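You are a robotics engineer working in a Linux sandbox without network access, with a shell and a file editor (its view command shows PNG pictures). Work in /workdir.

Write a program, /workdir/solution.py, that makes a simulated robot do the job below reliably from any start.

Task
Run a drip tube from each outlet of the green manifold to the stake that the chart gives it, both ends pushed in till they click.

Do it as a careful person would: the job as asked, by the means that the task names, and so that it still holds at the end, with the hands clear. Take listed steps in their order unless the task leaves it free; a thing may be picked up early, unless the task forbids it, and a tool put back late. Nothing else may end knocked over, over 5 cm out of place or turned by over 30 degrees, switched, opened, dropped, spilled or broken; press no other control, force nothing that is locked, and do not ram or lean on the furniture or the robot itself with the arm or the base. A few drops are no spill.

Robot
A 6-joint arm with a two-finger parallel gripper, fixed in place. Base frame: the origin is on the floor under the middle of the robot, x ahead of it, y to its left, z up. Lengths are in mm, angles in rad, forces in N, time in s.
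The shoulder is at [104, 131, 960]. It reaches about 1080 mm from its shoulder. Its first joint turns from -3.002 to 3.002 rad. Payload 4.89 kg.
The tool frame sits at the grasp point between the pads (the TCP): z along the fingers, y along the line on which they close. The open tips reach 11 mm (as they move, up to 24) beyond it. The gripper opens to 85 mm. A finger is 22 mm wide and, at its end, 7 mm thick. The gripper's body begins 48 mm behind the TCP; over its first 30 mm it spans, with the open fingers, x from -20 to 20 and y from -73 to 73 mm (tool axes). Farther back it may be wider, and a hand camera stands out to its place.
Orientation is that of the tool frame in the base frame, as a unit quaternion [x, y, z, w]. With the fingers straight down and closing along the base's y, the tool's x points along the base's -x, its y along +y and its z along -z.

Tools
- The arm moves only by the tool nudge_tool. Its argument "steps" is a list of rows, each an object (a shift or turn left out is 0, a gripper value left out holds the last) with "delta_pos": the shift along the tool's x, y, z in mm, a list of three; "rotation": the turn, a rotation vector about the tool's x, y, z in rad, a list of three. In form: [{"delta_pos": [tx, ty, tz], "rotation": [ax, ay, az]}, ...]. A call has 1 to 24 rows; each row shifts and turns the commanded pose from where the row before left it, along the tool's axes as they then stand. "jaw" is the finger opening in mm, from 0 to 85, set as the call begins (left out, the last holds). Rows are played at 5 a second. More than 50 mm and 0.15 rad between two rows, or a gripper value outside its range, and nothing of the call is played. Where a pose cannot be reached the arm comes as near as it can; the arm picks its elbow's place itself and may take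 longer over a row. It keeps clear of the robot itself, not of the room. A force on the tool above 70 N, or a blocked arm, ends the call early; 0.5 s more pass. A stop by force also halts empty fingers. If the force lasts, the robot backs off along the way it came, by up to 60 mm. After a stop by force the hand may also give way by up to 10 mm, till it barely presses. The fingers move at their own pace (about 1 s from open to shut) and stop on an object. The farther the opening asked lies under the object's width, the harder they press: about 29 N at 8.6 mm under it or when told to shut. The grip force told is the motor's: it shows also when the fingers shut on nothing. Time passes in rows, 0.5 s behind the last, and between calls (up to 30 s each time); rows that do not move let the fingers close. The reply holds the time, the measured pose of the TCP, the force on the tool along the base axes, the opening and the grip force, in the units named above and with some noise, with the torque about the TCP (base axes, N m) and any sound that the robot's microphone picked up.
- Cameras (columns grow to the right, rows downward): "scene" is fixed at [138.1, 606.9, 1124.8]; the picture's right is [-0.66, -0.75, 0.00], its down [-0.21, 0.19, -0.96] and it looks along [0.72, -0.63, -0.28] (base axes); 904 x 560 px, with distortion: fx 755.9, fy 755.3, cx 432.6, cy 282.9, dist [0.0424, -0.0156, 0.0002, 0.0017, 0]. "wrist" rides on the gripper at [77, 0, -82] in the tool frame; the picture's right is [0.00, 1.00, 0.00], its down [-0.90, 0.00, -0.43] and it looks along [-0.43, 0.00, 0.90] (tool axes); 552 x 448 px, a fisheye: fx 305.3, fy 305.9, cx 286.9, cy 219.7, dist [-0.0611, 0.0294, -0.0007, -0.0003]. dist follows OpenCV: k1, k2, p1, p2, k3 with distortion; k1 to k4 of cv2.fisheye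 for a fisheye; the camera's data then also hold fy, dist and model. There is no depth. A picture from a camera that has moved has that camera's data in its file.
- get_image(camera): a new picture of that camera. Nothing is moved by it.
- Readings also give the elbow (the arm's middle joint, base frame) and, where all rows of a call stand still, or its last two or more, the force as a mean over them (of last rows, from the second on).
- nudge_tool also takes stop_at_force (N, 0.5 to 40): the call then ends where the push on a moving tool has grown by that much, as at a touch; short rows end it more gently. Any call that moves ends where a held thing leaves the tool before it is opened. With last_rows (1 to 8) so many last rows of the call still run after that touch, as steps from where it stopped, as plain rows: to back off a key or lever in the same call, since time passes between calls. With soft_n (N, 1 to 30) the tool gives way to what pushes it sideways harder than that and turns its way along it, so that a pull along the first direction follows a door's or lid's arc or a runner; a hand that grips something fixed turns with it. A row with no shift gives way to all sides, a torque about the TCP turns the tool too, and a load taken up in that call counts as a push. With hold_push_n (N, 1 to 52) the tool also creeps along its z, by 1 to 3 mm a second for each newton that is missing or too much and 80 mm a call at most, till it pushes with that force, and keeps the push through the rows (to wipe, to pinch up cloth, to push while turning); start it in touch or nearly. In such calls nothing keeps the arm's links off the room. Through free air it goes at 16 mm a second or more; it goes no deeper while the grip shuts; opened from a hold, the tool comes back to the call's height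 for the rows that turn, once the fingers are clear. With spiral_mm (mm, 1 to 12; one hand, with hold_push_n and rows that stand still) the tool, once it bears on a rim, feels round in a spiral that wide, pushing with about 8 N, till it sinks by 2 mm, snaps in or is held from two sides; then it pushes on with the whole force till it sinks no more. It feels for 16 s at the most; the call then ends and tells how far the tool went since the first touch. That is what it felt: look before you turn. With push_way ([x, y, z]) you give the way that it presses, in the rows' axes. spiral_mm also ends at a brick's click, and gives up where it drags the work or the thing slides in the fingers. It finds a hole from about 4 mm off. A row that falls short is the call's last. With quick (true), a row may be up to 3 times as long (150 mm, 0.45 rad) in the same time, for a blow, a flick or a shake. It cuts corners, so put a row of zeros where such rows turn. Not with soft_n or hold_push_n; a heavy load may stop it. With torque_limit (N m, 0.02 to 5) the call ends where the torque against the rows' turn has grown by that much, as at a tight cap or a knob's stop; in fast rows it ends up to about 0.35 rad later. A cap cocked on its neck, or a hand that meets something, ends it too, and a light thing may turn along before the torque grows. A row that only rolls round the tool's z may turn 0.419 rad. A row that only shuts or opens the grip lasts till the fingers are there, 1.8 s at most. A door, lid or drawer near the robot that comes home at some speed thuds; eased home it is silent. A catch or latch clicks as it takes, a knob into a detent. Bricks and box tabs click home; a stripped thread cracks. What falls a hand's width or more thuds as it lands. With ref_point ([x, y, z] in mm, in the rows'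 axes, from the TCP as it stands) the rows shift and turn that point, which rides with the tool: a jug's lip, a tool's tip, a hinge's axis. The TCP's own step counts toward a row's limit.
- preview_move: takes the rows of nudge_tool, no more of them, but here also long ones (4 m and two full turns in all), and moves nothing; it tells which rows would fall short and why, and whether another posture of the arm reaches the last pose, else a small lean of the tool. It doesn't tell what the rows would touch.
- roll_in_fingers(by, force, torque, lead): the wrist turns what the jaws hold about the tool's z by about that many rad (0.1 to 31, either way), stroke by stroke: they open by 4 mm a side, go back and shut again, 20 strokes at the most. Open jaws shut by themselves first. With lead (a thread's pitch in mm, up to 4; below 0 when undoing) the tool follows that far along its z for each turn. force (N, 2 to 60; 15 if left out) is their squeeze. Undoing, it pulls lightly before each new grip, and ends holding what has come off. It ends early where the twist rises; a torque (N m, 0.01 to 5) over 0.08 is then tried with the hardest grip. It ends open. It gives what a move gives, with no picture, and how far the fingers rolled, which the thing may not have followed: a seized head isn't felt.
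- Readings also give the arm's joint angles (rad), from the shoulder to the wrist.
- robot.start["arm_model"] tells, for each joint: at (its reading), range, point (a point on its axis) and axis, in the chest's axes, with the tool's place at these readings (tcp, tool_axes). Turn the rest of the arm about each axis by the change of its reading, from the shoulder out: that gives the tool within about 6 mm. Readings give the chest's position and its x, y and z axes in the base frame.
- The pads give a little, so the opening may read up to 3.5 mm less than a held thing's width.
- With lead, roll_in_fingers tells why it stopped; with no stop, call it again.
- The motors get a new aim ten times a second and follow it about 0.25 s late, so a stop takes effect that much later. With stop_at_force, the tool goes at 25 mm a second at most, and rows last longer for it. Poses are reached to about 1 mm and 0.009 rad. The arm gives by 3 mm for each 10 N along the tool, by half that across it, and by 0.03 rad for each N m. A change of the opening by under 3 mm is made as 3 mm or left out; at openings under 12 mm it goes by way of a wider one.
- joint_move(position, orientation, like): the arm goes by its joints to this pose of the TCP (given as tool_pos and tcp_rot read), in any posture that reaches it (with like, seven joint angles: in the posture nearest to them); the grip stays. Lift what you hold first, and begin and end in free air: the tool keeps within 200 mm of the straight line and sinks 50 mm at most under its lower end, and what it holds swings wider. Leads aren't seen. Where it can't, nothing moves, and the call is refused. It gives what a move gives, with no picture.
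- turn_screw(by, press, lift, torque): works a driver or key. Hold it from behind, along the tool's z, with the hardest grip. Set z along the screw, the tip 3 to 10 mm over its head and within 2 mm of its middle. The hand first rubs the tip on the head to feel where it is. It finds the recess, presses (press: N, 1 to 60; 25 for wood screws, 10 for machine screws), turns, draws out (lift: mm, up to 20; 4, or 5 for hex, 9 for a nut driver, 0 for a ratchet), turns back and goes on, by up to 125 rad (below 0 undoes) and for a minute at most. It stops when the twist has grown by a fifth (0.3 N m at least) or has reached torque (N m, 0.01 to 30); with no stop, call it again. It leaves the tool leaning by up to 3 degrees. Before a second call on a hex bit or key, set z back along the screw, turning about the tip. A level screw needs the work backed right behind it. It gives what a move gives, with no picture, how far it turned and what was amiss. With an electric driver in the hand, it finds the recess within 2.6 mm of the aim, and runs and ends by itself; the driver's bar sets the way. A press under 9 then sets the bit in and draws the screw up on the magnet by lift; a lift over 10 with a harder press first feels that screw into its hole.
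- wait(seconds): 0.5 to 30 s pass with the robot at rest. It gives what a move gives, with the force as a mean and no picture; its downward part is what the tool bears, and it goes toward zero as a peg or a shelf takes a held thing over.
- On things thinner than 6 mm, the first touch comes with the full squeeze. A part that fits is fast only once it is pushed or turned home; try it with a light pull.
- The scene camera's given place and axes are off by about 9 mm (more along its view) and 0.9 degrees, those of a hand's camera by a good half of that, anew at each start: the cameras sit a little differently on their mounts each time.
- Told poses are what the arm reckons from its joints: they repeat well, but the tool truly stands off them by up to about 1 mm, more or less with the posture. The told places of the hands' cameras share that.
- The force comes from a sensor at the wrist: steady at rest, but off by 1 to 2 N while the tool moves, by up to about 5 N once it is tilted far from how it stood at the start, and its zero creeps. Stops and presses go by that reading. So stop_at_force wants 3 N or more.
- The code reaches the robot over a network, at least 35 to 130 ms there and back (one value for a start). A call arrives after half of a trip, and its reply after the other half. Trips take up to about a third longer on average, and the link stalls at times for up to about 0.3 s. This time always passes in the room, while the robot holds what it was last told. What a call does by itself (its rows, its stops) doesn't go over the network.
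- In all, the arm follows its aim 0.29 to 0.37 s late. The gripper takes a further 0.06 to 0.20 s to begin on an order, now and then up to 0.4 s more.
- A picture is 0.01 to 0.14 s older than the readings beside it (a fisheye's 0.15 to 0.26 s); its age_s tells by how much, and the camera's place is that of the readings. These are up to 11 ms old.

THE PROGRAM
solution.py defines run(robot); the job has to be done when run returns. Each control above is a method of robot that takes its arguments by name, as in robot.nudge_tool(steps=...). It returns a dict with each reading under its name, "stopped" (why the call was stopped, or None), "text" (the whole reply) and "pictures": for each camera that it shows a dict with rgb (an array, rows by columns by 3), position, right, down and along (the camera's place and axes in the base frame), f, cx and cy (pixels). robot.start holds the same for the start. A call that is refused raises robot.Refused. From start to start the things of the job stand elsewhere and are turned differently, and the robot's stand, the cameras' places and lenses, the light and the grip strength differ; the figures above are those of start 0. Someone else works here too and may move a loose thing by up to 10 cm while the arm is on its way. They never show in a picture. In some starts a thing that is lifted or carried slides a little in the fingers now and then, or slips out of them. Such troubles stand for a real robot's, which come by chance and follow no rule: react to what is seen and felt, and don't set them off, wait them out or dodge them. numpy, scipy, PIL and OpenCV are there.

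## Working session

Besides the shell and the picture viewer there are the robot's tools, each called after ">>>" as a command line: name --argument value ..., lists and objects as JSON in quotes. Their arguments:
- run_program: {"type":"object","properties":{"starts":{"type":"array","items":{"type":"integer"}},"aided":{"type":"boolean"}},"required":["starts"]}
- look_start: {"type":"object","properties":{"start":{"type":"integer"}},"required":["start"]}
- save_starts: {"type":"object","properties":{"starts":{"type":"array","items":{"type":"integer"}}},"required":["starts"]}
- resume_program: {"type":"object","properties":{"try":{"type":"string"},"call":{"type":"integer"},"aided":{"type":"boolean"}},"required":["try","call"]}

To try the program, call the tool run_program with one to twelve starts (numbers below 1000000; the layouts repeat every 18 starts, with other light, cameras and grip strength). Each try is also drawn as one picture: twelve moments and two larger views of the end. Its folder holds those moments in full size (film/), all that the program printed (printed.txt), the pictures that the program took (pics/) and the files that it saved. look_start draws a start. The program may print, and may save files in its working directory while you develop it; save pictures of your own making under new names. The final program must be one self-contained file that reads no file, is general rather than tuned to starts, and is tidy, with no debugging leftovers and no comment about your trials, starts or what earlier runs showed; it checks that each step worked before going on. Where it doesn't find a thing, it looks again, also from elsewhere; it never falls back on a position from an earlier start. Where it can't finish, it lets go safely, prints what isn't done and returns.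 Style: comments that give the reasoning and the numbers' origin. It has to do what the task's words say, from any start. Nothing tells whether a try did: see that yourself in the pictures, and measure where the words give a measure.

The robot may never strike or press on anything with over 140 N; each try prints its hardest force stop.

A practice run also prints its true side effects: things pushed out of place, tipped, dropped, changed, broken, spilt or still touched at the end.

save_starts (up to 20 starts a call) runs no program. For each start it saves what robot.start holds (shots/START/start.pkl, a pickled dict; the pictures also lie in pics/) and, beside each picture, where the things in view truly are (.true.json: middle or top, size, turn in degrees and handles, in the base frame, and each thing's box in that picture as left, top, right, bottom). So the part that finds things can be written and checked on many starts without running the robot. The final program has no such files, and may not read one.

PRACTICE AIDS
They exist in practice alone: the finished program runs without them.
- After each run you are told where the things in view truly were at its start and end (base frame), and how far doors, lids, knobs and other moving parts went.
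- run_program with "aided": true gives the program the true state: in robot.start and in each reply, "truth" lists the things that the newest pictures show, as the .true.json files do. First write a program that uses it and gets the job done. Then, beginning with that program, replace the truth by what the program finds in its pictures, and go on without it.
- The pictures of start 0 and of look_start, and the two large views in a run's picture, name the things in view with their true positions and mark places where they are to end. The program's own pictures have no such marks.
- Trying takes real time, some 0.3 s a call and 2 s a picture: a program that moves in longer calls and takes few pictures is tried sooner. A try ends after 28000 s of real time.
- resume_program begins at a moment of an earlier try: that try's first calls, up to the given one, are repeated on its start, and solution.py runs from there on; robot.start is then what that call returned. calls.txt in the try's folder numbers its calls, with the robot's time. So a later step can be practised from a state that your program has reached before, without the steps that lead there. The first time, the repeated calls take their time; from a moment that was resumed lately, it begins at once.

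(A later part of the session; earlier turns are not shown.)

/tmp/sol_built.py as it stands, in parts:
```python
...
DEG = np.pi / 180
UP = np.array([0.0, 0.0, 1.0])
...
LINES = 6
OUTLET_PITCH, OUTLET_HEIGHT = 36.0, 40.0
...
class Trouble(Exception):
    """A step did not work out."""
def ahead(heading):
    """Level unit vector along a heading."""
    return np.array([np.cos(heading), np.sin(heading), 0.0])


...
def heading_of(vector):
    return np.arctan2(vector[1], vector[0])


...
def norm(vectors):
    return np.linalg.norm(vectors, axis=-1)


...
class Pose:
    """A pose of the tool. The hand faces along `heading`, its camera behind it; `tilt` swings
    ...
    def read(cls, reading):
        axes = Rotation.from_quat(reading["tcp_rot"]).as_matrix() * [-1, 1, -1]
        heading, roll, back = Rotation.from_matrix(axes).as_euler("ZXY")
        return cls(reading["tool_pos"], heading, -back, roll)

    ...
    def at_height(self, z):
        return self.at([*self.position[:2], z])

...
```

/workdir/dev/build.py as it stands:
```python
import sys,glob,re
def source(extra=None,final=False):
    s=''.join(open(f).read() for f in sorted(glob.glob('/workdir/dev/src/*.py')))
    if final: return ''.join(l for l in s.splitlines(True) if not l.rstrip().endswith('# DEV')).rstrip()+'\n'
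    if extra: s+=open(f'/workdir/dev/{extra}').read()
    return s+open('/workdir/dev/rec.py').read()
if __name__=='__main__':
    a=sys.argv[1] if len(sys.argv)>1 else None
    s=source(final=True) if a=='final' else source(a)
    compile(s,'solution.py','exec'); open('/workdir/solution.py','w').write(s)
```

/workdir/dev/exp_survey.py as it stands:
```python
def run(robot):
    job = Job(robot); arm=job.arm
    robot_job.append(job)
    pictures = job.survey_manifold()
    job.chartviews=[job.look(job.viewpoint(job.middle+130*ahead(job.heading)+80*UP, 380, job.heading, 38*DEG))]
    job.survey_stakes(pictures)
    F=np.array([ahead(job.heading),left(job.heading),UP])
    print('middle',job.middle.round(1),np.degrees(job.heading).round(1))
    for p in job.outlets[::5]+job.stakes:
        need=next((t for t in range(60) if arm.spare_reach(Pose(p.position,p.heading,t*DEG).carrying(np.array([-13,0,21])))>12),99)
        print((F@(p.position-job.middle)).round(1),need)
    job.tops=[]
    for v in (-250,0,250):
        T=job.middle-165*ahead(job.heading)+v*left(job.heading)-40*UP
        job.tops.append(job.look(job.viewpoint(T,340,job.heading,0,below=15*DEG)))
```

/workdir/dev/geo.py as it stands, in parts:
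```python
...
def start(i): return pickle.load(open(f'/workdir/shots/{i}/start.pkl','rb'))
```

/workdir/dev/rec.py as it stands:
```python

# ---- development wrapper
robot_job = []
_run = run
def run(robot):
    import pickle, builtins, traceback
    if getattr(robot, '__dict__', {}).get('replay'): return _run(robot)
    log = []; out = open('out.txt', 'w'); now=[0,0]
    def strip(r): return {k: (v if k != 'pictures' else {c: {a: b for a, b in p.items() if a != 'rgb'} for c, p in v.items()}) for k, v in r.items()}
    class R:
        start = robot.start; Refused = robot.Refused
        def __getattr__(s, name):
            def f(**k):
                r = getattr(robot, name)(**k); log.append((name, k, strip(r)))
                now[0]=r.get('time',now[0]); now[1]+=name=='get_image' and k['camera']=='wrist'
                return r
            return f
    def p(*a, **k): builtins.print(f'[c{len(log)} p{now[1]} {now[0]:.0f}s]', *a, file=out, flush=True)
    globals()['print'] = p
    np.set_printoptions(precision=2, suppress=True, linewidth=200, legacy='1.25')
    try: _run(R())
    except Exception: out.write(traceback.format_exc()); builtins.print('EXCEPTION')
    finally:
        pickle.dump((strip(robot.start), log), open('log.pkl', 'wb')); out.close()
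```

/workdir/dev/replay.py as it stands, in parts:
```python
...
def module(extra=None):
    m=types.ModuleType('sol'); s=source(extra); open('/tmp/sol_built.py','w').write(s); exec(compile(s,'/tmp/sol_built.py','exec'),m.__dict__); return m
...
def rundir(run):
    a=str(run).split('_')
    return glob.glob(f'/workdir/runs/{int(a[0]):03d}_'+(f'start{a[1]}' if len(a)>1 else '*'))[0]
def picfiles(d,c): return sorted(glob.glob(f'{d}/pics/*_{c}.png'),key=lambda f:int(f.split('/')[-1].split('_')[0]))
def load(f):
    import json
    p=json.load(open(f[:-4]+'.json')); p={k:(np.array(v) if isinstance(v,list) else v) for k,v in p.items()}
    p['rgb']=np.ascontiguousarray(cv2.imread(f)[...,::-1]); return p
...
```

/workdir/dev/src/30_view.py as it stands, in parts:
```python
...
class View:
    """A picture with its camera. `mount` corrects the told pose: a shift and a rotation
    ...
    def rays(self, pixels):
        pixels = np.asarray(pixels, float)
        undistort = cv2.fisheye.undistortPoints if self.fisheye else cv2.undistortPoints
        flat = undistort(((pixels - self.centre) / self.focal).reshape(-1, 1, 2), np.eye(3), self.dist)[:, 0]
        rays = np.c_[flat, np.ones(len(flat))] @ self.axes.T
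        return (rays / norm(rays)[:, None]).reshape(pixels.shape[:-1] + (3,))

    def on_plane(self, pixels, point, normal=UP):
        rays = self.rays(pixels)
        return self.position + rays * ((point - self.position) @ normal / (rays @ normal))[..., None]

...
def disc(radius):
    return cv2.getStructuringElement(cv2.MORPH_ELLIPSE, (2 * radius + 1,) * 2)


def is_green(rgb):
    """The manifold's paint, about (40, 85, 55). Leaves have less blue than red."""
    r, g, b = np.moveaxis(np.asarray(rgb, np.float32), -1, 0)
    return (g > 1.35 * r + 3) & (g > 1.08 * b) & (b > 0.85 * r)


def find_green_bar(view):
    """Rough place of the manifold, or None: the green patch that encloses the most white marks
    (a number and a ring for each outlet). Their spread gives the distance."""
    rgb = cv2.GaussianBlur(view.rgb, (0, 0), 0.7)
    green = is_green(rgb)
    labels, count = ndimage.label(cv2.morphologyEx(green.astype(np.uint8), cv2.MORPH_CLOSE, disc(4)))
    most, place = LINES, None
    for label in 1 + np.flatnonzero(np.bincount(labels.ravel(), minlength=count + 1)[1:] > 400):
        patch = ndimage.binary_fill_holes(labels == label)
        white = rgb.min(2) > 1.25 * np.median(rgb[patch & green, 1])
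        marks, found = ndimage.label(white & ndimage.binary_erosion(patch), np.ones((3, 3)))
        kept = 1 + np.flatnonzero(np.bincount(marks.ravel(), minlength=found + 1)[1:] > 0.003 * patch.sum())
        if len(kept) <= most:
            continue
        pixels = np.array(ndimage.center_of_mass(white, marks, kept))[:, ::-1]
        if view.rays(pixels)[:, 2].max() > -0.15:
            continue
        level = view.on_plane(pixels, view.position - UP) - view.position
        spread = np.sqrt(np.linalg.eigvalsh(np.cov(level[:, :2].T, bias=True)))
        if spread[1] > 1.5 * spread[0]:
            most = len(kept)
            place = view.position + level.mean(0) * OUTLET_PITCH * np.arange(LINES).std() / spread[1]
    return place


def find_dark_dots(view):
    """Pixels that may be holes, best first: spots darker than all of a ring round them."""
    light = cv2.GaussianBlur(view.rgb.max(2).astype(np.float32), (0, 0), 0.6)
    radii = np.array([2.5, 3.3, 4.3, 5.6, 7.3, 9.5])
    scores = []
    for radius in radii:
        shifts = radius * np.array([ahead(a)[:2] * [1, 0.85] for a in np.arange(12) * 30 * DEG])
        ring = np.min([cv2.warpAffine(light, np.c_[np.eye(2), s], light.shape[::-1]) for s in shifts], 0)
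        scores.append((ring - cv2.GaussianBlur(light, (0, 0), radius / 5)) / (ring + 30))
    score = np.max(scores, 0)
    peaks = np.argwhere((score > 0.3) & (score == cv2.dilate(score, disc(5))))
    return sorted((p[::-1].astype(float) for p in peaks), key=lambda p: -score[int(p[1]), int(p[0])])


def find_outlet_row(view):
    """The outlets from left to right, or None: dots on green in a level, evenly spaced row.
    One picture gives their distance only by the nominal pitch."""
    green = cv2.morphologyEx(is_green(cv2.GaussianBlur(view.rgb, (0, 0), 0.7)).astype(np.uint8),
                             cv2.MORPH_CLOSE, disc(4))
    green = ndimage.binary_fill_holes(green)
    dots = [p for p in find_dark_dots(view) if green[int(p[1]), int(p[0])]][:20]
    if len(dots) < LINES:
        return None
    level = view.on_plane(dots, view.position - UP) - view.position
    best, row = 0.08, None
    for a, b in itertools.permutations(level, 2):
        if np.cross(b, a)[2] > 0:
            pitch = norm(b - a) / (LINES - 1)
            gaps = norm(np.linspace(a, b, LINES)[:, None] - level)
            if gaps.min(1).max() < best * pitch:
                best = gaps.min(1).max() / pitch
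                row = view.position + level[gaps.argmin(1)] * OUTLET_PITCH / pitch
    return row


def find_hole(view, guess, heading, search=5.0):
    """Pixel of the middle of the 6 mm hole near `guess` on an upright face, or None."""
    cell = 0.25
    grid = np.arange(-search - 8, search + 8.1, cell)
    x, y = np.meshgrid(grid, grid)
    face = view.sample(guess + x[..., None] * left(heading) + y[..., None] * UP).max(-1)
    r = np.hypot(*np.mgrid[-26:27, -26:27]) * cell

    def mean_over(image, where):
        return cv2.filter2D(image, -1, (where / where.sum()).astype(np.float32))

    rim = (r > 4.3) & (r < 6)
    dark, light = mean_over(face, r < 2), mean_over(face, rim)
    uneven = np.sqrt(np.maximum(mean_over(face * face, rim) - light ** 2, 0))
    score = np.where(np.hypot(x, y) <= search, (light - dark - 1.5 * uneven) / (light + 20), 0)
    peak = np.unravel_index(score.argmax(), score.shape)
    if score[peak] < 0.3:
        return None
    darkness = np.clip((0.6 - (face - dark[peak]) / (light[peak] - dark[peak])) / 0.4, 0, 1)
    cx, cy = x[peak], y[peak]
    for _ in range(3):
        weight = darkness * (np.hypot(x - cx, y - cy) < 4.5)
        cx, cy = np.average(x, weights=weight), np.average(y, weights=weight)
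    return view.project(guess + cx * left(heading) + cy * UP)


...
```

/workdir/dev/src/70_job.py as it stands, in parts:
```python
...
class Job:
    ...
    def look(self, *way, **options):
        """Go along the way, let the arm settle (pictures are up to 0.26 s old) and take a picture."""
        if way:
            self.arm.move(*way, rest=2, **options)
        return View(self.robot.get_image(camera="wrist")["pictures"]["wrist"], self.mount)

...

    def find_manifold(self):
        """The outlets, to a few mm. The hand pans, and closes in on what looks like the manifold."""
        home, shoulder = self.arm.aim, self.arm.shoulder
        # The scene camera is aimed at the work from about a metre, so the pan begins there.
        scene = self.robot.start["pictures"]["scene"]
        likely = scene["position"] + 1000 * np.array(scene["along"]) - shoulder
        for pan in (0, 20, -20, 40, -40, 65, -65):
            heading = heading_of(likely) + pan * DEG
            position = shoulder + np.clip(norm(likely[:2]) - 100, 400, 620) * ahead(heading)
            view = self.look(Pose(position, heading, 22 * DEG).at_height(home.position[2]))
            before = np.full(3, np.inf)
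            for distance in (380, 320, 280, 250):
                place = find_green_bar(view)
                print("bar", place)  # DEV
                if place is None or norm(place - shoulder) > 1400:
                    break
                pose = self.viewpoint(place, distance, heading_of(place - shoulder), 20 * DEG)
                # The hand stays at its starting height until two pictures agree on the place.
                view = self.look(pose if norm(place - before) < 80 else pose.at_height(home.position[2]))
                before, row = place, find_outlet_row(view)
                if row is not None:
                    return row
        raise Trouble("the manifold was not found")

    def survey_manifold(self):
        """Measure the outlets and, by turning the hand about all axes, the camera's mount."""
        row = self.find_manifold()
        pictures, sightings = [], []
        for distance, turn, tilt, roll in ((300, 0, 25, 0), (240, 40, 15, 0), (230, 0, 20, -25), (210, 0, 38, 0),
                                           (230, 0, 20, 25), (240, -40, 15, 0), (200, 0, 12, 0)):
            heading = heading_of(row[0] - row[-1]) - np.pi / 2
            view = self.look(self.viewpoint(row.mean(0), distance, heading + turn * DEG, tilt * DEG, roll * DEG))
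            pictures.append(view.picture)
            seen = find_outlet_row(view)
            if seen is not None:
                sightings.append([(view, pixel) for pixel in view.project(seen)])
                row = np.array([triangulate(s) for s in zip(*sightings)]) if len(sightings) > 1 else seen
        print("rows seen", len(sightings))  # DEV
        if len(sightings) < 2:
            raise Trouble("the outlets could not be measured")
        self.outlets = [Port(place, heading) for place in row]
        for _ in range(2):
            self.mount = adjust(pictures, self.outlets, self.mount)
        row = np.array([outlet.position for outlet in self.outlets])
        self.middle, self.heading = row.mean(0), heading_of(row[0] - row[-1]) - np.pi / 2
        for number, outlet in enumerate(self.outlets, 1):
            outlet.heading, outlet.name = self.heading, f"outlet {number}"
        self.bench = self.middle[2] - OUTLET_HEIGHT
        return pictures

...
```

View /tmp/a.png

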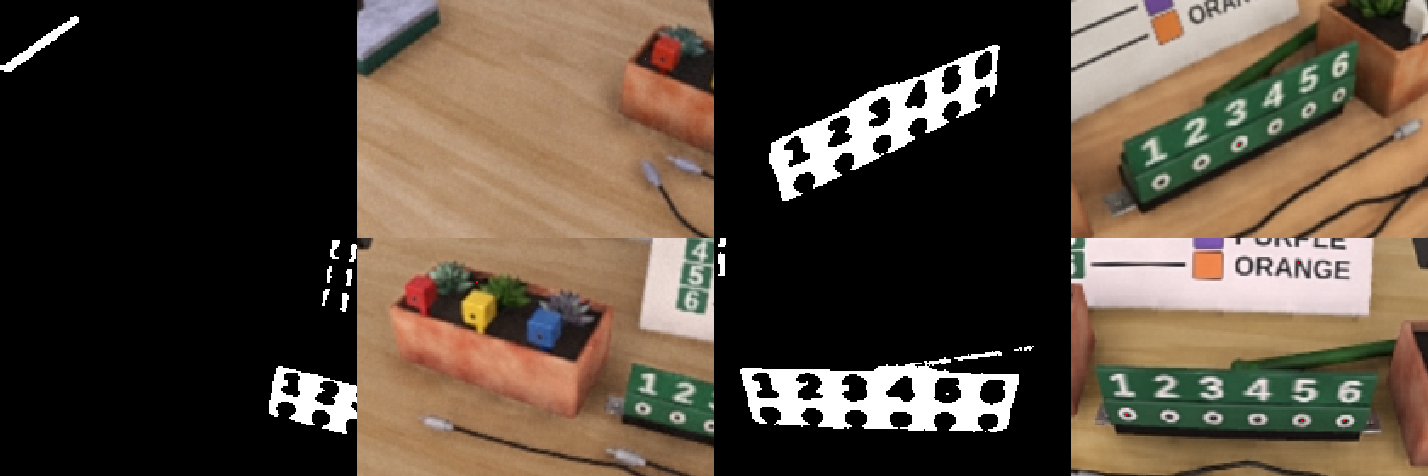

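```bash
cd /workdir/dev; python3 - <<'EOF'
s=open('src/30_view.py').read()
a=s.index('def find_green_bar'); b=s.index('def find_dark_dots')
s=s[:a]+'''def find_outlet_row(view):
    """The outlets from left to right, or None: an evenly spaced, level row of white marks on
    green, with more marks (the numbers) above it. The nominal pitch gives their distance."""
    rgb = cv2.GaussianBlur(view.rgb, (0, 0), 0.7)
    green = is_green(rgb)
    solid = cv2.morphologyEx(green.astype(np.uint8), cv2.MORPH_CLOSE, disc(7))
    labels, count = ndimage.label(cv2.morphologyEx(solid, cv2.MORPH_OPEN, disc(3)))
    best, row = 0.12, None
    for label in 1 + np.flatnonzero(np.bincount(labels.ravel(), minlength=count + 1)[1:] > 400):
        hull = cv2.convexHull(np.argwhere(labels == label)[:, ::-1].astype(np.int32))
        patch = cv2.fillConvexPoly(np.zeros_like(solid), hull, 1) > 0
        white = patch & (rgb.min(2) > 1.2 * np.median(rgb[patch & green, 1]))
        marks, found = ndimage.label(white, np.ones((3, 3)))
        share = np.bincount(marks.ravel(), minlength=found + 1)[1:] / patch.sum()
        kept = 1 + np.flatnonzero((share > 0.002) & (share < 0.05))
        if not LINES < len(kept) < 30:
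            continue
        pixels = np.array(ndimage.center_of_mass(white, marks, kept))[:, ::-1]
        if view.rays(pixels)[:, 2].max() > -0.1:
            continue
        level = view.on_plane(pixels, view.position - UP) - view.position
        for a, b in itertools.permutations(level, 2):
            pitch = norm(b - a) / (LINES - 1)
            gaps = norm(np.linspace(a, b, LINES)[:, None] - level) / pitch
            above = np.cross(b - a, level - a)[:, 2] / norm(b - a) / pitch
            if np.cross(b, a)[2] > 0 and gaps.min(1).max() < best and (above > 0.4).sum() >= 4:
                best = gaps.min(1).max()
                row = view.position + level[gaps.argmin(1)] * OUTLET_PITCH / pitch
    return row


'''+s[b:]
a=s.index('def find_outlet_row',s.index('def find_dark_dots')); b=s.index('def find_hole')
s=s[:a]+s[b:]
open('src/30_view.py','w').write(s)
EOF
python3 -c "
from replay import *
m=module('exp_survey.py')
for r in ['7_%d'%i for i in range(9)]+['6_13','6_5','6_1']:
  o=[]
  for f in picfiles(rundir(r),'wrist'):
    v=m.View(load(f)); o.append(m.find_outlet_row(v))
  c=np.median([x.mean(0) for x in o if x is not None],0)
  print(r,c,' '.join('-' if x is None else '%d'%np.linalg.norm(x.mean(0)-c) for x in o))
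"
```

```text
7_0 [911.08  47.68 775.56] 3 2 1 0 0 2 2 0 4 3 1 0 3 - - - - - - 1 -
7_1 [879.34  84.91 777.57] 3 2 1 0 1 7 2 3 3 7 2 4 3 - 5 - - - - 3 -
7_2 [855.57 -38.32 775.65] - 1 0 0 2 2 2 2 3 1 3 3 - 6 - - - 1 2 1
7_3 [901.82 -13.04 775.21] - 0 0 0 0 6 4 1 - 6 0 0 2 - 4 - 8 - - 2 1
7_4 [925.44  37.21 771.18] 2 1 1 0 1 1 - - - - -
7_5 [906.64  59.95 787.53] - 2 2 0 0 3 3 2 3 3 0 1 1 - 5 - 4 - 3 2 -
7_6 [ 624.19 -346.78  784.63] 2 1 0 0 0 0 3 0 4 1 - - - - - 1 -
7_7 [895.87 135.82 772.81] - 3 3 5 0 7 1 - - 10 -
7_8 [816.38 105.91 778.64] - 1 1 1 1 2 1 0 0 0 6 1 6 1 0 0 1 - - - - - - 1 -
6_13 [579.98 543.8  774.12] - - - - - - 1 1 0 4 2 0 0 3 1 1 0 - - 5 - - - 1 -
6_5 [908.05  60.12 788.22] - 5 0 0 0 0 - 0 0 0 0 1 0 0 0 0 - 3 0 1 0 0 - 5 0 0 0 0
6_1 [877.98  85.58 776.97] 4 3 0 0 0 0 5 0 0 0 0 6 0 0 0 0 10 0 0 0 0 12 0 1 0 0 15 0 0 0 0 - 0 0 0 0
```

```bash
cd /workdir/dev; python3 - <<'EOF'
s=open('src/70_job.py').read()
a=s.index('    def find_manifold'); b=s.index('    def survey_manifold')
s=s[:a]+'''    def find_manifold(self):
        """The outlets, to a cm or two. The hand pans at its starting height until it sees them."""
        height, shoulder = self.arm.aim.position[2], self.arm.shoulder
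        # The scene camera is aimed at the work from about a metre, so the pan begins there.
        scene = self.robot.start["pictures"]["scene"]
        likely = scene["position"] + 1000 * np.array(scene["along"]) - shoulder
        for radius, pan in itertools.product((520, 620, 420), (0, 15, -15, 35, -35, 60, -60)):
            heading = heading_of(likely) + pan * DEG
            view = self.look(Pose(shoulder + radius * ahead(heading), heading, 22 * DEG).at_height(height))
            row = find_outlet_row(view)
            if row is not None:
                return row
        raise Trouble("the manifold was not found")

'''+s[b:]
open('src/70_job.py','w').write(s)
EOF
python3 build.py exp_survey.py
```

```text
(no output)
```

>>> run_program --starts '[4,6,7,9,10,11,12,13,14,15,16,17]'

```text
start 4: the program ran to its end; ended at 48 s after 36 calls; force stops 0; side effects: none; picture: runs/008_start4/film.png
truly, at the start (base frame, mm): drip tube middle [721.0, -13.0, 738.0]; tube connector middle [688.0, 211.0, 740.0], turned -155.0 degrees; tube connector middle [673.0, -227.0, 740.0], turned -32.0 degrees; drip tube middle [707.0, 91.0, 736.0]; tube connector middle [730.0, 321.0, 740.0], turned 126.0 degrees; tube connector middle [681.0, -138.0, 740.0], turned 154.0 degrees; drip tube middle [778.0, -48.0, 737.0]; tube connector middle [754.0, 181.0, 740.0], turned 12.0 degrees; tube connector middle [783.0, -275.0, 740.0], turned -161.0 degrees; drip tube middle [905.0, 91.0, 736.0]; tube connector middle [907.0, 322.0, 740.0], turned 159.0 degrees; tube connector middle [902.0, -140.0, 740.0], turned 5.0 degrees; drip tube middle [834.0, -32.0, 738.0]; tube connector middle [887.0, 189.0, 740.0], turned -22.0 degrees; tube connector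 middle [848.0, -257.0, 740.0], turned -168.0 degrees; drip tube middle [832.0, 135.0, 737.0]
truly, at the end (base frame, mm): drip tube middle [721.0, -13.0, 738.0]; tube connector middle [688.0, 211.0, 740.0], turned -155.0 degrees; tube connector middle [673.0, -227.0, 740.0], turned -32.0 degrees; drip tube middle [707.0, 91.0, 736.0]; tube connector middle [730.0, 321.0, 740.0], turned 126.0 degrees; tube connector middle [681.0, -138.0, 740.0], turned 154.0 degrees; drip tube middle [778.0, -48.0, 737.0]; tube connector middle [754.0, 181.0, 740.0], turned 12.0 degrees; tube connector middle [783.0, -275.0, 740.0], turned -161.0 degrees; drip tube middle [905.0, 91.0, 736.0]; tube connector middle [907.0, 322.0, 740.0], turned 159.0 degrees; tube connector middle [902.0, -140.0, 740.0], turned 5.0 degrees; drip tube middle [834.0, -32.0, 738.0]; tube connector middle [887.0, 189.0, 740.0], turned -22.0 degrees; tube connector middle [848.0, -257.0, 740.0], turned -168.0 degrees; drip tube middle [832.0, 135.0, 737.0]

start 6: the program ran to its end; ended at 48 s after 36 calls; force stops 0; side effects: none; picture: runs/008_start6/film.png
truly, at the start (base frame, mm): drip tube middle [431.0, -356.0, 746.0]; tube connector middle [372.0, -136.0, 749.0], turned -159.0 degrees; tube connector middle [416.0, -580.0, 749.0], turned -21.0 degrees; drip tube middle [459.0, -359.0, 746.0]; tube connector middle [459.0, -128.0, 749.0], turned 112.0 degrees; tube connector middle [440.0, -588.0, 749.0], turned 42.0 degrees; drip tube middle [527.0, -434.0, 747.0]; tube connector middle [541.0, -206.0, 749.0], turned 6.0 degrees; tube connector middle [513.0, -646.0, 751.0], turned -35.0 degrees; drip tube middle [515.0, -235.0, 747.0]; tube connector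 middle [565.0, -11.0, 749.0], turned 167.0 degrees; tube connector middle [480.0, -461.0, 749.0], turned -1.0 degrees; drip tube middle [522.0, -343.0, 747.0]; tube connector middle [517.0, -112.0, 749.0], turned 3.0 degrees; tube connector middle [546.0, -572.0, 749.0], turned -117.0 degrees; drip tube middle [581.0, -270.0, 746.0]
truly, at the end (base frame, mm): drip tube middle [431.0, -356.0, 746.0]; tube connector middle [372.0, -136.0, 749.0], turned -159.0 degrees; tube connector middle [416.0, -580.0, 749.0], turned -21.0 degrees; drip tube middle [459.0, -359.0, 746.0]; tube connector middle [459.0, -128.0, 749.0], turned 112.0 degrees; tube connector middle [440.0, -588.0, 749.0], turned 42.0 degrees; drip tube middle [527.0, -434.0, 747.0]; tube connector middle [541.0, -206.0, 749.0], turned 6.0 degrees; tube connector middle [513.0, -646.0, 751.0], turned -35.0 degrees; drip tube middle [515.0, -235.0, 747.0]; tube connector middle [565.0, -11.0, 749.0], turned 167.0 degrees; tube connector middle [480.0, -461.0, 749.0], turned -1.0 degrees; drip tube middle [522.0, -343.0, 747.0]; tube connector middle [517.0, -112.0, 749.0], turned 3.0 degrees; tube connector middle [546.0, -572.0, 749.0], turned -117.0 degrees; drip tube middle [581.0, -270.0, 746.0]

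start 7: the program ran to its end; ended at 47 s after 36 calls; force stops 0; side effects: none; picture: runs/008_start7/film.png
truly, at the start (base frame, mm): drip tube middle [621.0, 19.0, 737.0]; tube connector middle [642.0, 247.0, 740.0], turned 144.0 degrees; tube connector middle [642.0, -209.0, 740.0], turned -177.0 degrees; drip tube middle [683.0, 197.0, 737.0]; tube connector middle [639.0, 419.0, 740.0], turned 35.0 degrees; tube connector middle [656.0, -28.0, 740.0], turned 156.0 degrees; drip tube middle [754.0, 81.0, 737.0]; tube connector middle [731.0, 311.0, 740.0], turned 110.0 degrees; tube connector middle [777.0, -149.0, 740.0], turned 115.0 degrees; drip tube middle [744.0, 215.0, 739.0]; tube connector middle [652.0, 424.0, 740.0], turned 31.0 degrees; tube connector middle [796.0, -4.0, 740.0], turned -159.0 degrees; drip tube middle [841.0, 0.0, 737.0]; tube connector middle [845.0, 230.0, 740.0], turned 118.0 degrees; tube connector middle [809.0, -228.0, 740.0], turned 5.0 degrees; drip tube middle [829.0, 196.0, 737.0]
truly, at the end (base frame, mm): drip tube middle [621.0, 19.0, 737.0]; tube connector middle [642.0, 247.0, 740.0], turned 144.0 degrees; tube connector middle [642.0, -209.0, 740.0], turned -177.0 degrees; drip tube middle [683.0, 197.0, 737.0]; tube connector middle [639.0, 419.0, 740.0], turned 35.0 degrees; tube connector middle [656.0, -28.0, 740.0], turned 156.0 degrees; drip tube middle [754.0, 81.0, 737.0]; tube connector middle [731.0, 311.0, 740.0], turned 110.0 degrees; tube connector middle [777.0, -149.0, 740.0], turned 115.0 degrees; drip tube middle [744.0, 215.0, 739.0]; tube connector middle [652.0, 424.0, 740.0], turned 31.0 degrees; tube connector middle [796.0, -4.0, 740.0], turned -159.0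 degrees; drip tube middle [841.0, 0.0, 737.0]; tube connector middle [845.0, 230.0, 740.0], turned 118.0 degrees; tube connector middle [809.0, -228.0, 740.0], turned 5.0 degrees; drip tube middle [829.0, 196.0, 737.0]

start 9: the program ran to its end; ended at 49 s after 36 calls; force stops 0; side effects: none; picture: runs/008_start9/film.png
truly, at the start (base frame, mm): drip tube middle [624.0, 13.0, 744.0]; tube connector middle [587.0, 236.0, 748.0], turned -175.0 degrees; tube connector middle [569.0, -195.0, 748.0], turned -49.0 degrees; drip tube middle [607.0, 164.0, 746.0]; tube connector middle [651.0, 390.0, 748.0], turned -8.0 degrees; tube connector middle [557.0, -61.0, 748.0], turned 144.0 degrees; drip tube middle [718.0, -2.0, 747.0]; tube connector middle [787.0, 215.0, 748.0], turned -21.0 degrees; tube connector middle [642.0, -202.0, 749.0], turned -170.0 degrees; drip tube middle [706.0, 122.0, 746.0]; tube connector middle [736.0, 351.0, 748.0], turned -9.0 degrees; tube connector middle [672.0, -105.0, 747.0], turned 159.0 degrees; drip tube middle [714.0, 31.0, 744.0]; tube connector middle [697.0, 258.0, 747.0], turned -11.0 degrees; tube connector middle [722.0, -198.0, 748.0], turned -178.0 degrees; drip tube middle [773.0, 93.0, 744.0]
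truly, at the end (base frame, mm): drip tube middle [624.0, 13.0, 744.0]; tube connector middle [587.0, 236.0, 748.0], turned -175.0 degrees; tube connector middle [569.0, -195.0, 748.0], turned -49.0 degrees; drip tube middle [607.0, 164.0, 746.0]; tube connector middle [651.0, 390.0, 748.0], turned -8.0 degrees; tube connector middle [557.0, -61.0, 748.0], turned 144.0 degrees; drip tube middle [718.0, -2.0, 747.0]; tube connector middle [787.0, 215.0, 748.0], turned -21.0 degrees; tube connector middle [642.0, -202.0, 749.0], turned -170.0 degrees; drip tube middle [706.0, 122.0, 746.0]; tube connector middle [736.0, 351.0, 748.0], turned -9.0 degrees; tube connector middle [672.0, -105.0, 747.0], turned 159.0 degrees; drip tube middle [714.0, 31.0, 744.0]; tube connector middle [697.0, 258.0, 747.0], turned -11.0 degrees; tube connector middle [722.0, -198.0, 748.0], turned -178.0 degrees; drip tube middle [773.0, 93.0, 744.0]

start 10: the program ran to its end; ended at 49 s after 36 calls; force stops 0; side effects: none; picture: runs/008_start10/film.png
truly, at the start (base frame, mm): drip tube middle [601.0, -50.0, 747.0]; tube connector middle [549.0, 167.0, 749.0], turned -151.0 degrees; tube connector middle [567.0, -272.0, 749.0], turned -20.0 degrees; drip tube middle [588.0, 127.0, 747.0]; tube connector middle [650.0, 349.0, 749.0], turned -19.0 degrees; tube connector middle [530.0, -94.0, 749.0], turned 177.0 degrees; drip tube middle [639.0, -13.0, 747.0]; tube connector middle [691.0, 202.0, 749.0], turned -1.0 degrees; tube connector middle [509.0, -191.0, 749.0], turned 142.0 degrees; drip tube middle [707.0, 162.0, 746.0]; tube connector middle [767.0, 379.0, 749.0], turned -25.0 degrees; tube connector middle [672.0, -64.0, 749.0], turned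 174.0 degrees; drip tube middle [708.0, -16.0, 745.0]; tube connector middle [748.0, 211.0, 749.0], turned 1.0 degrees; tube connector middle [694.0, -246.0, 749.0], turned 62.0 degrees; drip tube middle [760.0, 33.0, 746.0]
truly, at the end (base frame, mm): drip tube middle [601.0, -50.0, 747.0]; tube connector middle [549.0, 167.0, 749.0], turned -151.0 degrees; tube connector middle [567.0, -272.0, 749.0], turned -20.0 degrees; drip tube middle [588.0, 127.0, 747.0]; tube connector middle [650.0, 349.0, 749.0], turned -19.0 degrees; tube connector middle [530.0, -94.0, 749.0], turned 177.0 degrees; drip tube middle [639.0, -13.0, 747.0]; tube connector middle [691.0, 202.0, 749.0], turned -1.0 degrees; tube connector middle [509.0, -191.0, 749.0], turned 142.0 degrees; drip tube middle [707.0, 162.0, 746.0]; tube connector middle [767.0, 379.0, 749.0], turned -25.0 degrees; tube connector middle [672.0, -64.0, 749.0], turned 174.0 degrees; drip tube middle [708.0, -16.0, 745.0]; tube connector middle [748.0, 211.0, 749.0], turned 1.0 degrees; tube connector middle [694.0, -246.0, 749.0], turned 62.0 degrees; drip tube middle [760.0, 33.0, 746.0]

start 11: the program ran to its end; ended at 45 s after 36 calls; force stops 0; side effects: none; picture: runs/008_start11/film.png
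truly, at the start (base frame, mm): drip tube middle [662.0, 102.0, 736.0]; tube connector middle [612.0, 325.0, 739.0], turned -163.0 degrees; tube connector middle [655.0, -125.0, 739.0], turned -4.0 degrees; drip tube middle [700.0, 99.0, 736.0]; tube connector middle [720.0, 327.0, 739.0], turned 0.0 degrees; tube connector middle [670.0, -127.0, 739.0], turned 4.0 degrees; drip tube middle [729.0, -48.0, 736.0]; tube connector middle [731.0, 180.0, 739.0], turned -12.0 degrees; tube connector middle [774.0, -273.0, 739.0], turned -163.0 degrees; drip tube middle [770.0, 102.0, 738.0]; tube connector middle [817.0, 325.0, 740.0], turned -109.0 degrees; tube connector middle [737.0, -120.0, 739.0], turned 22.0 degrees; drip tube middle [828.0, 38.0, 736.0]; tube connector middle [805.0, 268.0, 739.0], turned 48.0 degrees; tube connector middle [855.0, -191.0, 739.0], turned 118.0 degrees; drip tube middle [834.0, 152.0, 737.0]
truly, at the end (base frame, mm): drip tube middle [662.0, 102.0, 736.0]; tube connector middle [612.0, 325.0, 739.0], turned -163.0 degrees; tube connector middle [655.0, -125.0, 739.0], turned -4.0 degrees; drip tube middle [700.0, 99.0, 736.0]; tube connector middle [720.0, 327.0, 739.0], turned 0.0 degrees; tube connector middle [670.0, -127.0, 739.0], turned 4.0 degrees; drip tube middle [729.0, -48.0, 736.0]; tube connector middle [731.0, 180.0, 739.0], turned -12.0 degrees; tube connector middle [774.0, -273.0, 739.0], turned -163.0 degrees; drip tube middle [770.0, 102.0, 738.0]; tube connector middle [817.0, 325.0, 740.0], turned -109.0 degrees; tube connector middle [737.0, -120.0, 739.0], turned 22.0 degrees; drip tube middle [828.0, 38.0, 736.0]; tube connector middle [805.0, 268.0, 739.0], turned 48.0 degrees; tube connector middle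 [855.0, -191.0, 739.0], turned 118.0 degrees; drip tube middle [834.0, 152.0, 737.0]

start 12: the program ran to its end; ended at 48 s after 36 calls; force stops 0; side effects: none; picture: runs/008_start12/film.png
truly, at the start (base frame, mm): drip tube middle [607.0, -105.0, 740.0]; tube connector middle [589.0, 123.0, 742.0], turned 172.0 degrees; tube connector middle [647.0, -331.0, 742.0], turned 1.0 degrees; drip tube middle [632.0, -28.0, 739.0]; tube connector middle [688.0, 196.0, 742.0], turned 168.0 degrees; tube connector middle [602.0, -256.0, 742.0], turned 27.0 degrees; drip tube middle [671.0, -93.0, 739.0]; tube connector middle [727.0, 126.0, 742.0], turned -1.0 degrees; tube connector middle [684.0, -319.0, 742.0], turned -177.0 degrees; drip tube middle [764.0, 55.0, 740.0]; tube connector middle [805.0, 278.0, 742.0], turned -166.0 degrees; tube connector middle [726.0, -172.0, 742.0], turned -6.0 degrees; drip tube middle [776.0, -94.0, 743.0]; tube connector middle [812.0, 130.0, 742.0], turned -15.0 degrees; tube connector middle [810.0, -316.0, 743.0], turned -131.0 degrees; drip tube middle [775.0, -12.0, 739.0]
truly, at the end (base frame, mm): drip tube middle [607.0, -105.0, 740.0]; tube connector middle [589.0, 123.0, 742.0], turned 172.0 degrees; tube connector middle [647.0, -331.0, 742.0], turned 1.0 degrees; drip tube middle [632.0, -28.0, 739.0]; tube connector middle [688.0, 196.0, 742.0], turned 168.0 degrees; tube connector middle [602.0, -256.0, 742.0], turned 27.0 degrees; drip tube middle [671.0, -93.0, 739.0]; tube connector middle [727.0, 126.0, 742.0], turned -1.0 degrees; tube connector middle [684.0, -319.0, 742.0], turned -177.0 degrees; drip tube middle [764.0, 55.0, 740.0]; tube connector middle [805.0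, 278.0, 742.0], turned -166.0 degrees; tube connector middle [726.0, -172.0, 742.0], turned -6.0 degrees; drip tube middle [776.0, -94.0, 743.0]; tube connector middle [812.0, 130.0, 742.0], turned -15.0 degrees; tube connector middle [810.0, -316.0, 743.0], turned -131.0 degrees; drip tube middle [775.0, -12.0, 739.0]

start 13: the program ran to its end; ended at 48 s after 36 calls; force stops 0; side effects: none; picture: runs/008_start13/film.png
truly, at the start (base frame, mm): drip tube middle [512.0, 293.0, 739.0]; tube connector middle [317.0, 412.0, 741.0], turned -111.0 degrees; tube connector middle [674.0, 132.0, 741.0], turned 40.0 degrees; drip tube middle [394.0, 493.0, 738.0]; tube connector middle [276.0, 685.0, 741.0], turned 40.0 degrees; tube connector middle [453.0, 277.0, 741.0], turned -161.0 degrees; drip tube middle [634.0, 410.0, 738.0]; tube connector middle [496.0, 595.0, 741.0], turned 84.0 degrees; tube connector middle [771.0, 223.0, 741.0], turned 170.0 degrees; drip tube middle [438.0, 517.0, 738.0]; tube connector middle [292.0, 697.0, 741.0], turned 61.0 degrees; tube connector middle [581.0, 337.0, 741.0], turned 140.0 degrees; drip tube middle [516.0, 448.0, 738.0]; tube connector middle [374.0, 629.0, 741.0], turned -148.0 degrees; tube connector middle [664.0, 273.0, 741.0], turned 12.0 degrees; drip tube middle [515.0, 488.0, 738.0]
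truly, at the end (base frame, mm): drip tube middle [512.0, 293.0, 739.0]; tube connector middle [317.0, 412.0, 741.0], turned -111.0 degrees; tube connector middle [674.0, 132.0, 741.0], turned 40.0 degrees; drip tube middle [394.0, 493.0, 738.0]; tube connector middle [276.0, 685.0, 741.0], turned 40.0 degrees; tube connector middle [453.0, 277.0, 741.0], turned -161.0 degrees; drip tube middle [634.0, 410.0, 738.0]; tube connector middle [496.0, 595.0, 741.0], turned 84.0 degrees; tube connector middle [771.0, 223.0, 741.0], turned 170.0 degrees; drip tube middle [438.0, 517.0, 738.0]; tube connector middle [292.0, 697.0, 741.0], turned 61.0 degrees; tube connector middle [581.0, 337.0, 741.0], turned 140.0 degrees; drip tube middle [516.0, 448.0, 738.0]; tube connector middle [374.0, 629.0, 741.0], turned -148.0 degrees; tube connector middle [664.0, 273.0, 741.0], turned 12.0 degrees; drip tube middle [515.0, 488.0, 738.0]

start 14: the program ran to its end; ended at 47 s after 36 calls; force stops 0; side effects: none; picture: runs/008_start14/film.png
truly, at the start (base frame, mm): drip tube middle [675.0, -58.0, 734.0]; tube connector middle [681.0, 168.0, 737.0], turned 13.0 degrees; tube connector middle [609.0, -277.0, 737.0], turned 154.0 degrees; drip tube middle [731.0, -9.0, 734.0]; tube connector middle [742.0, 221.0, 737.0], turned 169.0 degrees; tube connector middle [690.0, -235.0, 737.0], turned 0.0 degrees; drip tube middle [745.0, -222.0, 735.0]; tube connector middle [761.0, 9.0, 737.0], turned -46.0 degrees; tube connector middle [728.0, -452.0, 737.0], turned 170.0 degrees; drip tube middle [784.0, -59.0, 735.0]; tube connector middle [806.0, 171.0, 737.0], turned 168.0 degrees; tube connector middle [788.0, -289.0, 737.0], turned 6.0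 degrees; drip tube middle [756.0, -121.0, 734.0]; tube connector middle [826.0, 97.0, 737.0], turned 148.0 degrees; tube connector middle [694.0, -341.0, 737.0], turned 148.0 degrees; drip tube middle [838.0, -70.0, 734.0]
truly, at the end (base frame, mm): drip tube middle [675.0, -58.0, 734.0]; tube connector middle [681.0, 168.0, 737.0], turned 13.0 degrees; tube connector middle [609.0, -277.0, 737.0], turned 154.0 degrees; drip tube middle [731.0, -9.0, 734.0]; tube connector middle [742.0, 221.0, 737.0], turned 169.0 degrees; tube connector middle [690.0, -235.0, 737.0], turned 0.0 degrees; drip tube middle [745.0, -222.0, 735.0]; tube connector middle [761.0, 9.0, 737.0], turned -46.0 degrees; tube connector middle [728.0, -452.0, 737.0], turned 170.0 degrees; drip tube middle [784.0, -59.0, 735.0]; tube connector middle [806.0, 171.0, 737.0], turned 168.0 degrees; tube connector middle [788.0, -289.0, 737.0], turned 6.0 degrees; drip tube middle [756.0, -121.0, 734.0]; tube connector middle [826.0, 97.0, 737.0], turned 148.0 degrees; tube connector middle [694.0, -341.0, 737.0], turned 148.0 degrees; drip tube middle [838.0, -70.0, 734.0]

start 15: the program ran to its end; ended at 47 s after 36 calls; force stops 0; side effects: none; picture: runs/008_start15/film.png
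truly, at the start (base frame, mm): drip tube middle [664.0, -183.0, 743.0]; tube connector middle [657.0, 47.0, 746.0], turned -116.0 degrees; tube connector middle [668.0, -414.0, 746.0], turned 157.0 degrees; drip tube middle [656.0, -67.0, 744.0]; tube connector middle [731.0, 149.0, 746.0], turned -25.0 degrees; tube connector middle [612.0, -292.0, 746.0], turned 166.0 degrees; drip tube middle [812.0, -206.0, 743.0]; tube connector middle [832.0, 24.0, 746.0], turned 172.0 degrees; tube connector middle [778.0, -433.0, 746.0], turned -21.0 degrees; drip tube middle [743.0, 21.0, 743.0]; tube connector middle [775.0, 249.0, 746.0], turned -9.0 degrees; tube connector middle [689.0, -203.0, 746.0], turned 159.0 degrees; drip tube middle [793.0, -128.0, 743.0]; tube connector middle [836.0, 98.0, 746.0], turned 32.0 degrees; tube connector middle [752.0, -356.0, 746.0], turned 59.0 degrees; drip tube middle [777.0, -54.0, 743.0]
truly, at the end (base frame, mm): drip tube middle [664.0, -183.0, 743.0]; tube connector middle [657.0, 47.0, 746.0], turned -116.0 degrees; tube connector middle [668.0, -414.0, 746.0], turned 157.0 degrees; drip tube middle [656.0, -67.0, 744.0]; tube connector middle [731.0, 149.0, 746.0], turned -25.0 degrees; tube connector middle [612.0, -292.0, 746.0], turned 166.0 degrees; drip tube middle [812.0, -206.0, 743.0]; tube connector middle [832.0, 24.0, 746.0], turned 172.0 degrees; tube connector middle [778.0, -433.0, 746.0], turned -21.0 degrees; drip tube middle [743.0, 21.0, 743.0]; tube connector middle [775.0, 249.0, 746.0], turned -9.0 degrees; tube connector middle [689.0, -203.0, 746.0], turned 159.0 degrees; drip tube middle [793.0, -128.0, 743.0]; tube connector middle [836.0, 98.0, 746.0], turned 32.0 degrees; tube connector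 middle [752.0, -356.0, 746.0], turned 59.0 degrees; drip tube middle [777.0, -54.0, 743.0]

start 16: the program ran to its end; ended at 47 s after 36 calls; force stops 0; side effects: none; picture: runs/008_start16/film.png
truly, at the start (base frame, mm): drip tube middle [568.0, 39.0, 735.0]; tube connector middle [554.0, 268.0, 738.0], turned -178.0 degrees; tube connector middle [543.0, -189.0, 738.0], turned 153.0 degrees; drip tube middle [615.0, 67.0, 735.0]; tube connector middle [613.0, 297.0, 738.0], turned 116.0 degrees; tube connector middle [612.0, -163.0, 738.0], turned 176.0 degrees; drip tube middle [702.0, -45.0, 735.0]; tube connector middle [704.0, 186.0, 738.0], turned 179.0 degrees; tube connector middle [698.0, -276.0, 738.0], turned 22.0 degrees; drip tube middle [745.0, 192.0, 735.0]; tube connector middle [753.0, 423.0, 738.0], turned 27.0 degrees; tube connector middle [736.0, -39.0, 738.0], turned 53.0 degrees; drip tube middle [755.0, -64.0, 735.0]; tube connector middle [800.0, 163.0, 738.0], turned 29.0 degrees; tube connector middle [713.0, -291.0, 738.0], turned 70.0 degrees; drip tube middle [767.0, 120.0, 737.0]
truly, at the end (base frame, mm): drip tube middle [568.0, 39.0, 735.0]; tube connector middle [554.0, 268.0, 738.0], turned -178.0 degrees; tube connector middle [543.0, -189.0, 738.0], turned 153.0 degrees; drip tube middle [615.0, 67.0, 735.0]; tube connector middle [613.0, 297.0, 738.0], turned 116.0 degrees; tube connector middle [612.0, -163.0, 738.0], turned 176.0 degrees; drip tube middle [702.0, -45.0, 735.0]; tube connector middle [704.0, 186.0, 738.0], turned 179.0 degrees; tube connector middle [698.0, -276.0, 738.0], turned 22.0 degrees; drip tube middle [745.0, 192.0, 735.0]; tube connector middle [753.0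, 423.0, 738.0], turned 27.0 degrees; tube connector middle [736.0, -39.0, 738.0], turned 53.0 degrees; drip tube middle [755.0, -64.0, 735.0]; tube connector middle [800.0, 163.0, 738.0], turned 29.0 degrees; tube connector middle [713.0, -291.0, 738.0], turned 70.0 degrees; drip tube middle [767.0, 120.0, 737.0]

start 17: the program ran to its end; ended at 47 s after 36 calls; force stops 0; side effects: none; picture: runs/008_start17/film.png
truly, at the start (base frame, mm): drip tube middle [742.0, 141.0, 744.0]; tube connector middle [688.0, 366.0, 746.0], turned 16.0 degrees; tube connector middle [801.0, -82.0, 746.0], turned -158.0 degrees; drip tube middle [645.0, 51.0, 743.0]; tube connector middle [637.0, 281.0, 746.0], turned 74.0 degrees; tube connector middle [662.0, -179.0, 746.0], turned 147.0 degrees; drip tube middle [689.0, -56.0, 743.0]; tube connector middle [638.0, 162.0, 746.0], turned 35.0 degrees; tube connector middle [678.0, -282.0, 746.0], turned -1.0 degrees; drip tube middle [701.0, 46.0, 745.0]; tube connector middle [608.0, 257.0, 746.0], turned -83.0 degrees; tube connector middle [820.0, -147.0, 746.0], turned -11.0 degrees; drip tube middle [763.0, 16.0, 743.0]; tube connector middle [807.0, 240.0, 746.0], turned 163.0 degrees; tube connector middle [760.0, -207.0, 746.0], turned 138.0 degrees; drip tube middle [733.0, -14.0, 746.0]
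truly, at the end (base frame, mm): drip tube middle [742.0, 141.0, 744.0]; tube connector middle [688.0, 366.0, 746.0], turned 16.0 degrees; tube connector middle [801.0, -82.0, 746.0], turned -158.0 degrees; drip tube middle [645.0, 51.0, 743.0]; tube connector middle [637.0, 281.0, 746.0], turned 74.0 degrees; tube connector middle [662.0, -179.0, 746.0], turned 147.0 degrees; drip tube middle [689.0, -56.0, 743.0]; tube connector middle [638.0, 162.0, 746.0], turned 35.0 degrees; tube connector middle [678.0, -282.0, 746.0], turned -1.0 degrees; drip tube middle [701.0, 46.0, 745.0]; tube connector middle [608.0, 257.0, 746.0], turned -83.0 degrees; tube connector middle [820.0, -147.0, 746.0], turned -11.0 degrees; drip tube middle [763.0, 16.0, 743.0]; tube connector middle [807.0, 240.0, 746.0], turned 163.0 degrees; tube connector middle [760.0, -207.0, 746.0], turned 138.0 degrees; drip tube middle [733.0, -14.0, 746.0]
```

```bash
cd /workdir; for r in runs/008*; do echo -n "$r "; grep -E "rows" $r/out.txt | tr '\n' ' '; grep adjust $r/out.txt | tail -1 | cut -c14-; grep -vE "adjust|bar|rows" $r/out.txt | sed 's/^\[[^]]*\]//' | sed '2,3d' | tr -s '\n ' ' '; echo; done
```

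```text
runs/008_start10 [c16 p8 21s] rows seen 7  adjust [1.7  0.15 5.33] [0.06 0.21 0.17] [8, 4, 7, 7, 6, 3, 6, 4, 4, 3, 4, 3, 4] 0.55 0.16
 middle [796.8 56.2 782.9] -2.0 [-22.2 342.2 62.3] 0 [-25.6 270.2 62.1] 0 [-29.3 198.3 62.1] 0 [ -0.3 -193.3 62. ] 0 [ -0.7 -265.5 62.1] 0 [ -0.7 -337.5 62. ] 0 
runs/008_start11 [c16 p8 20s] rows seen 7  adjust [ 0.79  2.24 -5.02] [-0.13  0.    0.34] [8, 4, 7, 8, 7, 4, 6, 3, 5, 3, 3, 3, 5] 1.58 0.29
 middle [900.6 85.1 772.6] 2.6 [-26.3 335.9 62.7] 0 [-26.7 264.2 62.8] 0 [-26.8 192.5 62.6] 0 [ -23.5 -190.4 62.4] 0 [ -17.8 -262.2 62.6] 0 [ -11.5 -333.5 62.5] 0 
runs/008_start12 [c16 p8 21s] rows seen 6  adjust [ 1.67  0.09 -8.82] [-0.48  0.04  0.16] [7, 4, 7, 9, 7, 3, 7, 3, 5, 3, 3, 3, 5] 0.59 0.15
 middle [849.4 -22.4 775.2] -4.6 [-13. 334.9 62.4] 0 [ 2.9 264.6 62.4] 0 [ 18.6 194.5 62.5] 0 [ -1.2 -192.9 62. ] 0 [ -1.6 -265. 62. ] 0 [ -2.3 -337. 62.2] 0 
runs/008_start13 [c16 p8 21s] rows seen 7  adjust [-3.46  0.35 -4.56] [ 0.59  0.21 -0.09] [8, 3, 7, 8, 7, 4, 6, 4, 5, 3, 3, 3, 5] 0.49 0.15
 middle [577.5 538.6 774.6] 41.0 [-10.5 341.2 62.4] 0 [-18.5 269.7 62.4] 0 [-26.3 198.2 62.3] 0 [ -19.6 -198.7 62. ] 0 [ -25.8 -270.4 62.4] 0 [ -31.4 -342.1 62.3] 0 
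runs/008_start14 [c16 p8 21s] rows seen 7  adjust [ 2.16 -1.54 -6.3 ] [-0.08  0.14  0.2 ] [8, 3, 6, 8, 7, 4, 6, 3, 5, 3, 3, 3, 5] 0.65 0.21
 middle [ 897.7 -104. 769.6] -5.4 [-21.1 329.2 61.9] 0 [-10.6 257.9 61.8] 0 [ -0.7 186.9 62. ] 0 [ -19.5 -187.9 61.7] 0 [ -24.9 -259.7 61.7] 0 [ -30.4 -331.4 61.7] 0 
runs/008_start15 [c16 p8 20s] rows seen 7  adjust [ 2.71 -2.1  -0.38] [ 0.07 -0.05 -0.63] [8, 4, 7, 8, 6, 2, 6, 4, 5, 3, 4, 3, 5] 0.69 0.17
 middle [876.9 -65. 777.4] -1.6 [ 19.3 338.9 61.7] 0 [ 6.7 268. 61.5] 0 [ -6.4 197. 61.9] 0 [ -17.1 -185.6 62. ] 0 [ -11.9 -257.4 62.1] 0 [ -6.6 -329.2 62. ] 0 
runs/008_start16 [c16 p8 20s] rows seen 7  adjust [-1.45  5.44  3.02] [-0.06  0.21 -0.27] [7, 4, 5, 8, 7, 3, 7, 4, 4, 3, 4, 3, 4] 0.42 0.13
 middle [818.9 31.3 772.4] -1.6 [ 15.7 336.9 61.8] 0 [ 21.1 264.9 61.7] 0 [ 25.7 193.3 62.3] 0 [ -16.3 -194.3 61.7] 0 [ -10.6 -266.3 61.7] 0 [ -5. -338. 61.9] 0 
runs/008_start17 [c16 p8 20s] rows seen 7  adjust [-2.35 -2.03 -0.82] [-0.35 -0.01 -0.08] [8, 4, 7, 9, 7, 4, 7, 4, 5, 3, 4, 3, 5] 0.44 0.14
 middle [824.7 45.3 779.5] 5.4 [ -0.2 321.9 61.8] 0 [ 4.8 250. 62. ] 0 [ 9.9 178.4 62.2] 0 [ 0.5 -193.1 61.7] 0 [ 0.5 -265.2 61.7] 0 [ 0.3 -337.2 62. ] 0 
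runs/008_start4 [c16 p8 21s] rows seen 7  adjust [ 1.22  0.88 -2.68] [ 0.12  0.25 -0.23] [7, 4, 7, 9, 7, 3, 6, 4, 5, 3, 4, 3, 5] 0.66 0.19
 middle [923.2 40. 773.2] -0.7 [ 18.6 342.2 62.2] 15 [ 17.3 270.3 62.2] 8 [ 16.1 198.4 62.1] 2 [ 0.4 -192.5 61.9] 0 [ 0.5 -264.6 61.9] 0 [ 0.5 -336.6 62. ] 2 
runs/008_start6 [c16 p8 21s] rows seen 7  adjust [-0.42 -0.33  6.29] [-0.51 -0.26  0.68] [8, 4, 6, 8, 7, 3, 6, 4, 4, 3, 4, 3, 4] 0.42 0.12
 middle [ 628. -351.2 782.1] 3.0 [ 9.5 339.9 62. ] 0 [ 9.1 267.8 61.8] 0 [ 8.2 195.9 62.2] 0 [ -22.6 -179.9 61.9] 0 [ -21.3 -252. 62.2] 0 [ -19.6 -323.9 62.1] 0 
runs/008_start7 [c16 p8 21s] rows seen 7  adjust [ 4.99 -4.26 -6.44] [ 0.29 -0.26  0.34] [8, 3, 7, 9, 7, 2, 6, 3, 5, 3, 3, 3, 5] 0.5 0.16
 middle [884.8 137.6 773.4] 2.1 [ 11. 343.4 62.1] 13 [ 5. 271.6 62.1] 3 [ -1.5 199.9 62.3] 0 [ -19.7 -184.8 62.1] 0 [ -16.1 -256.8 62.1] 0 [ -12.5 -328.7 62.1] 0 
runs/008_start9 [c16 p8 22s] rows seen 7  adjust [ 3.98  2.39 -0.58] [ 0.38  0.42 -0.72] [7, 4, 6, 8, 6, 2, 7, 4, 5, 3, 4, 3, 4] 0.73 0.19
 middle [802.9 66.1 779.7] 0.7 [ 51.5 339.4 61.9] 0 [ 51.2 267.4 62. ] 0 [ 50.6 195.4 62.2] 0 [ -24. -177.1 62.2] 0 [ -22.4 -249.3 62.1] 0 [ -20.9 -321.4 62.2] 0 
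```

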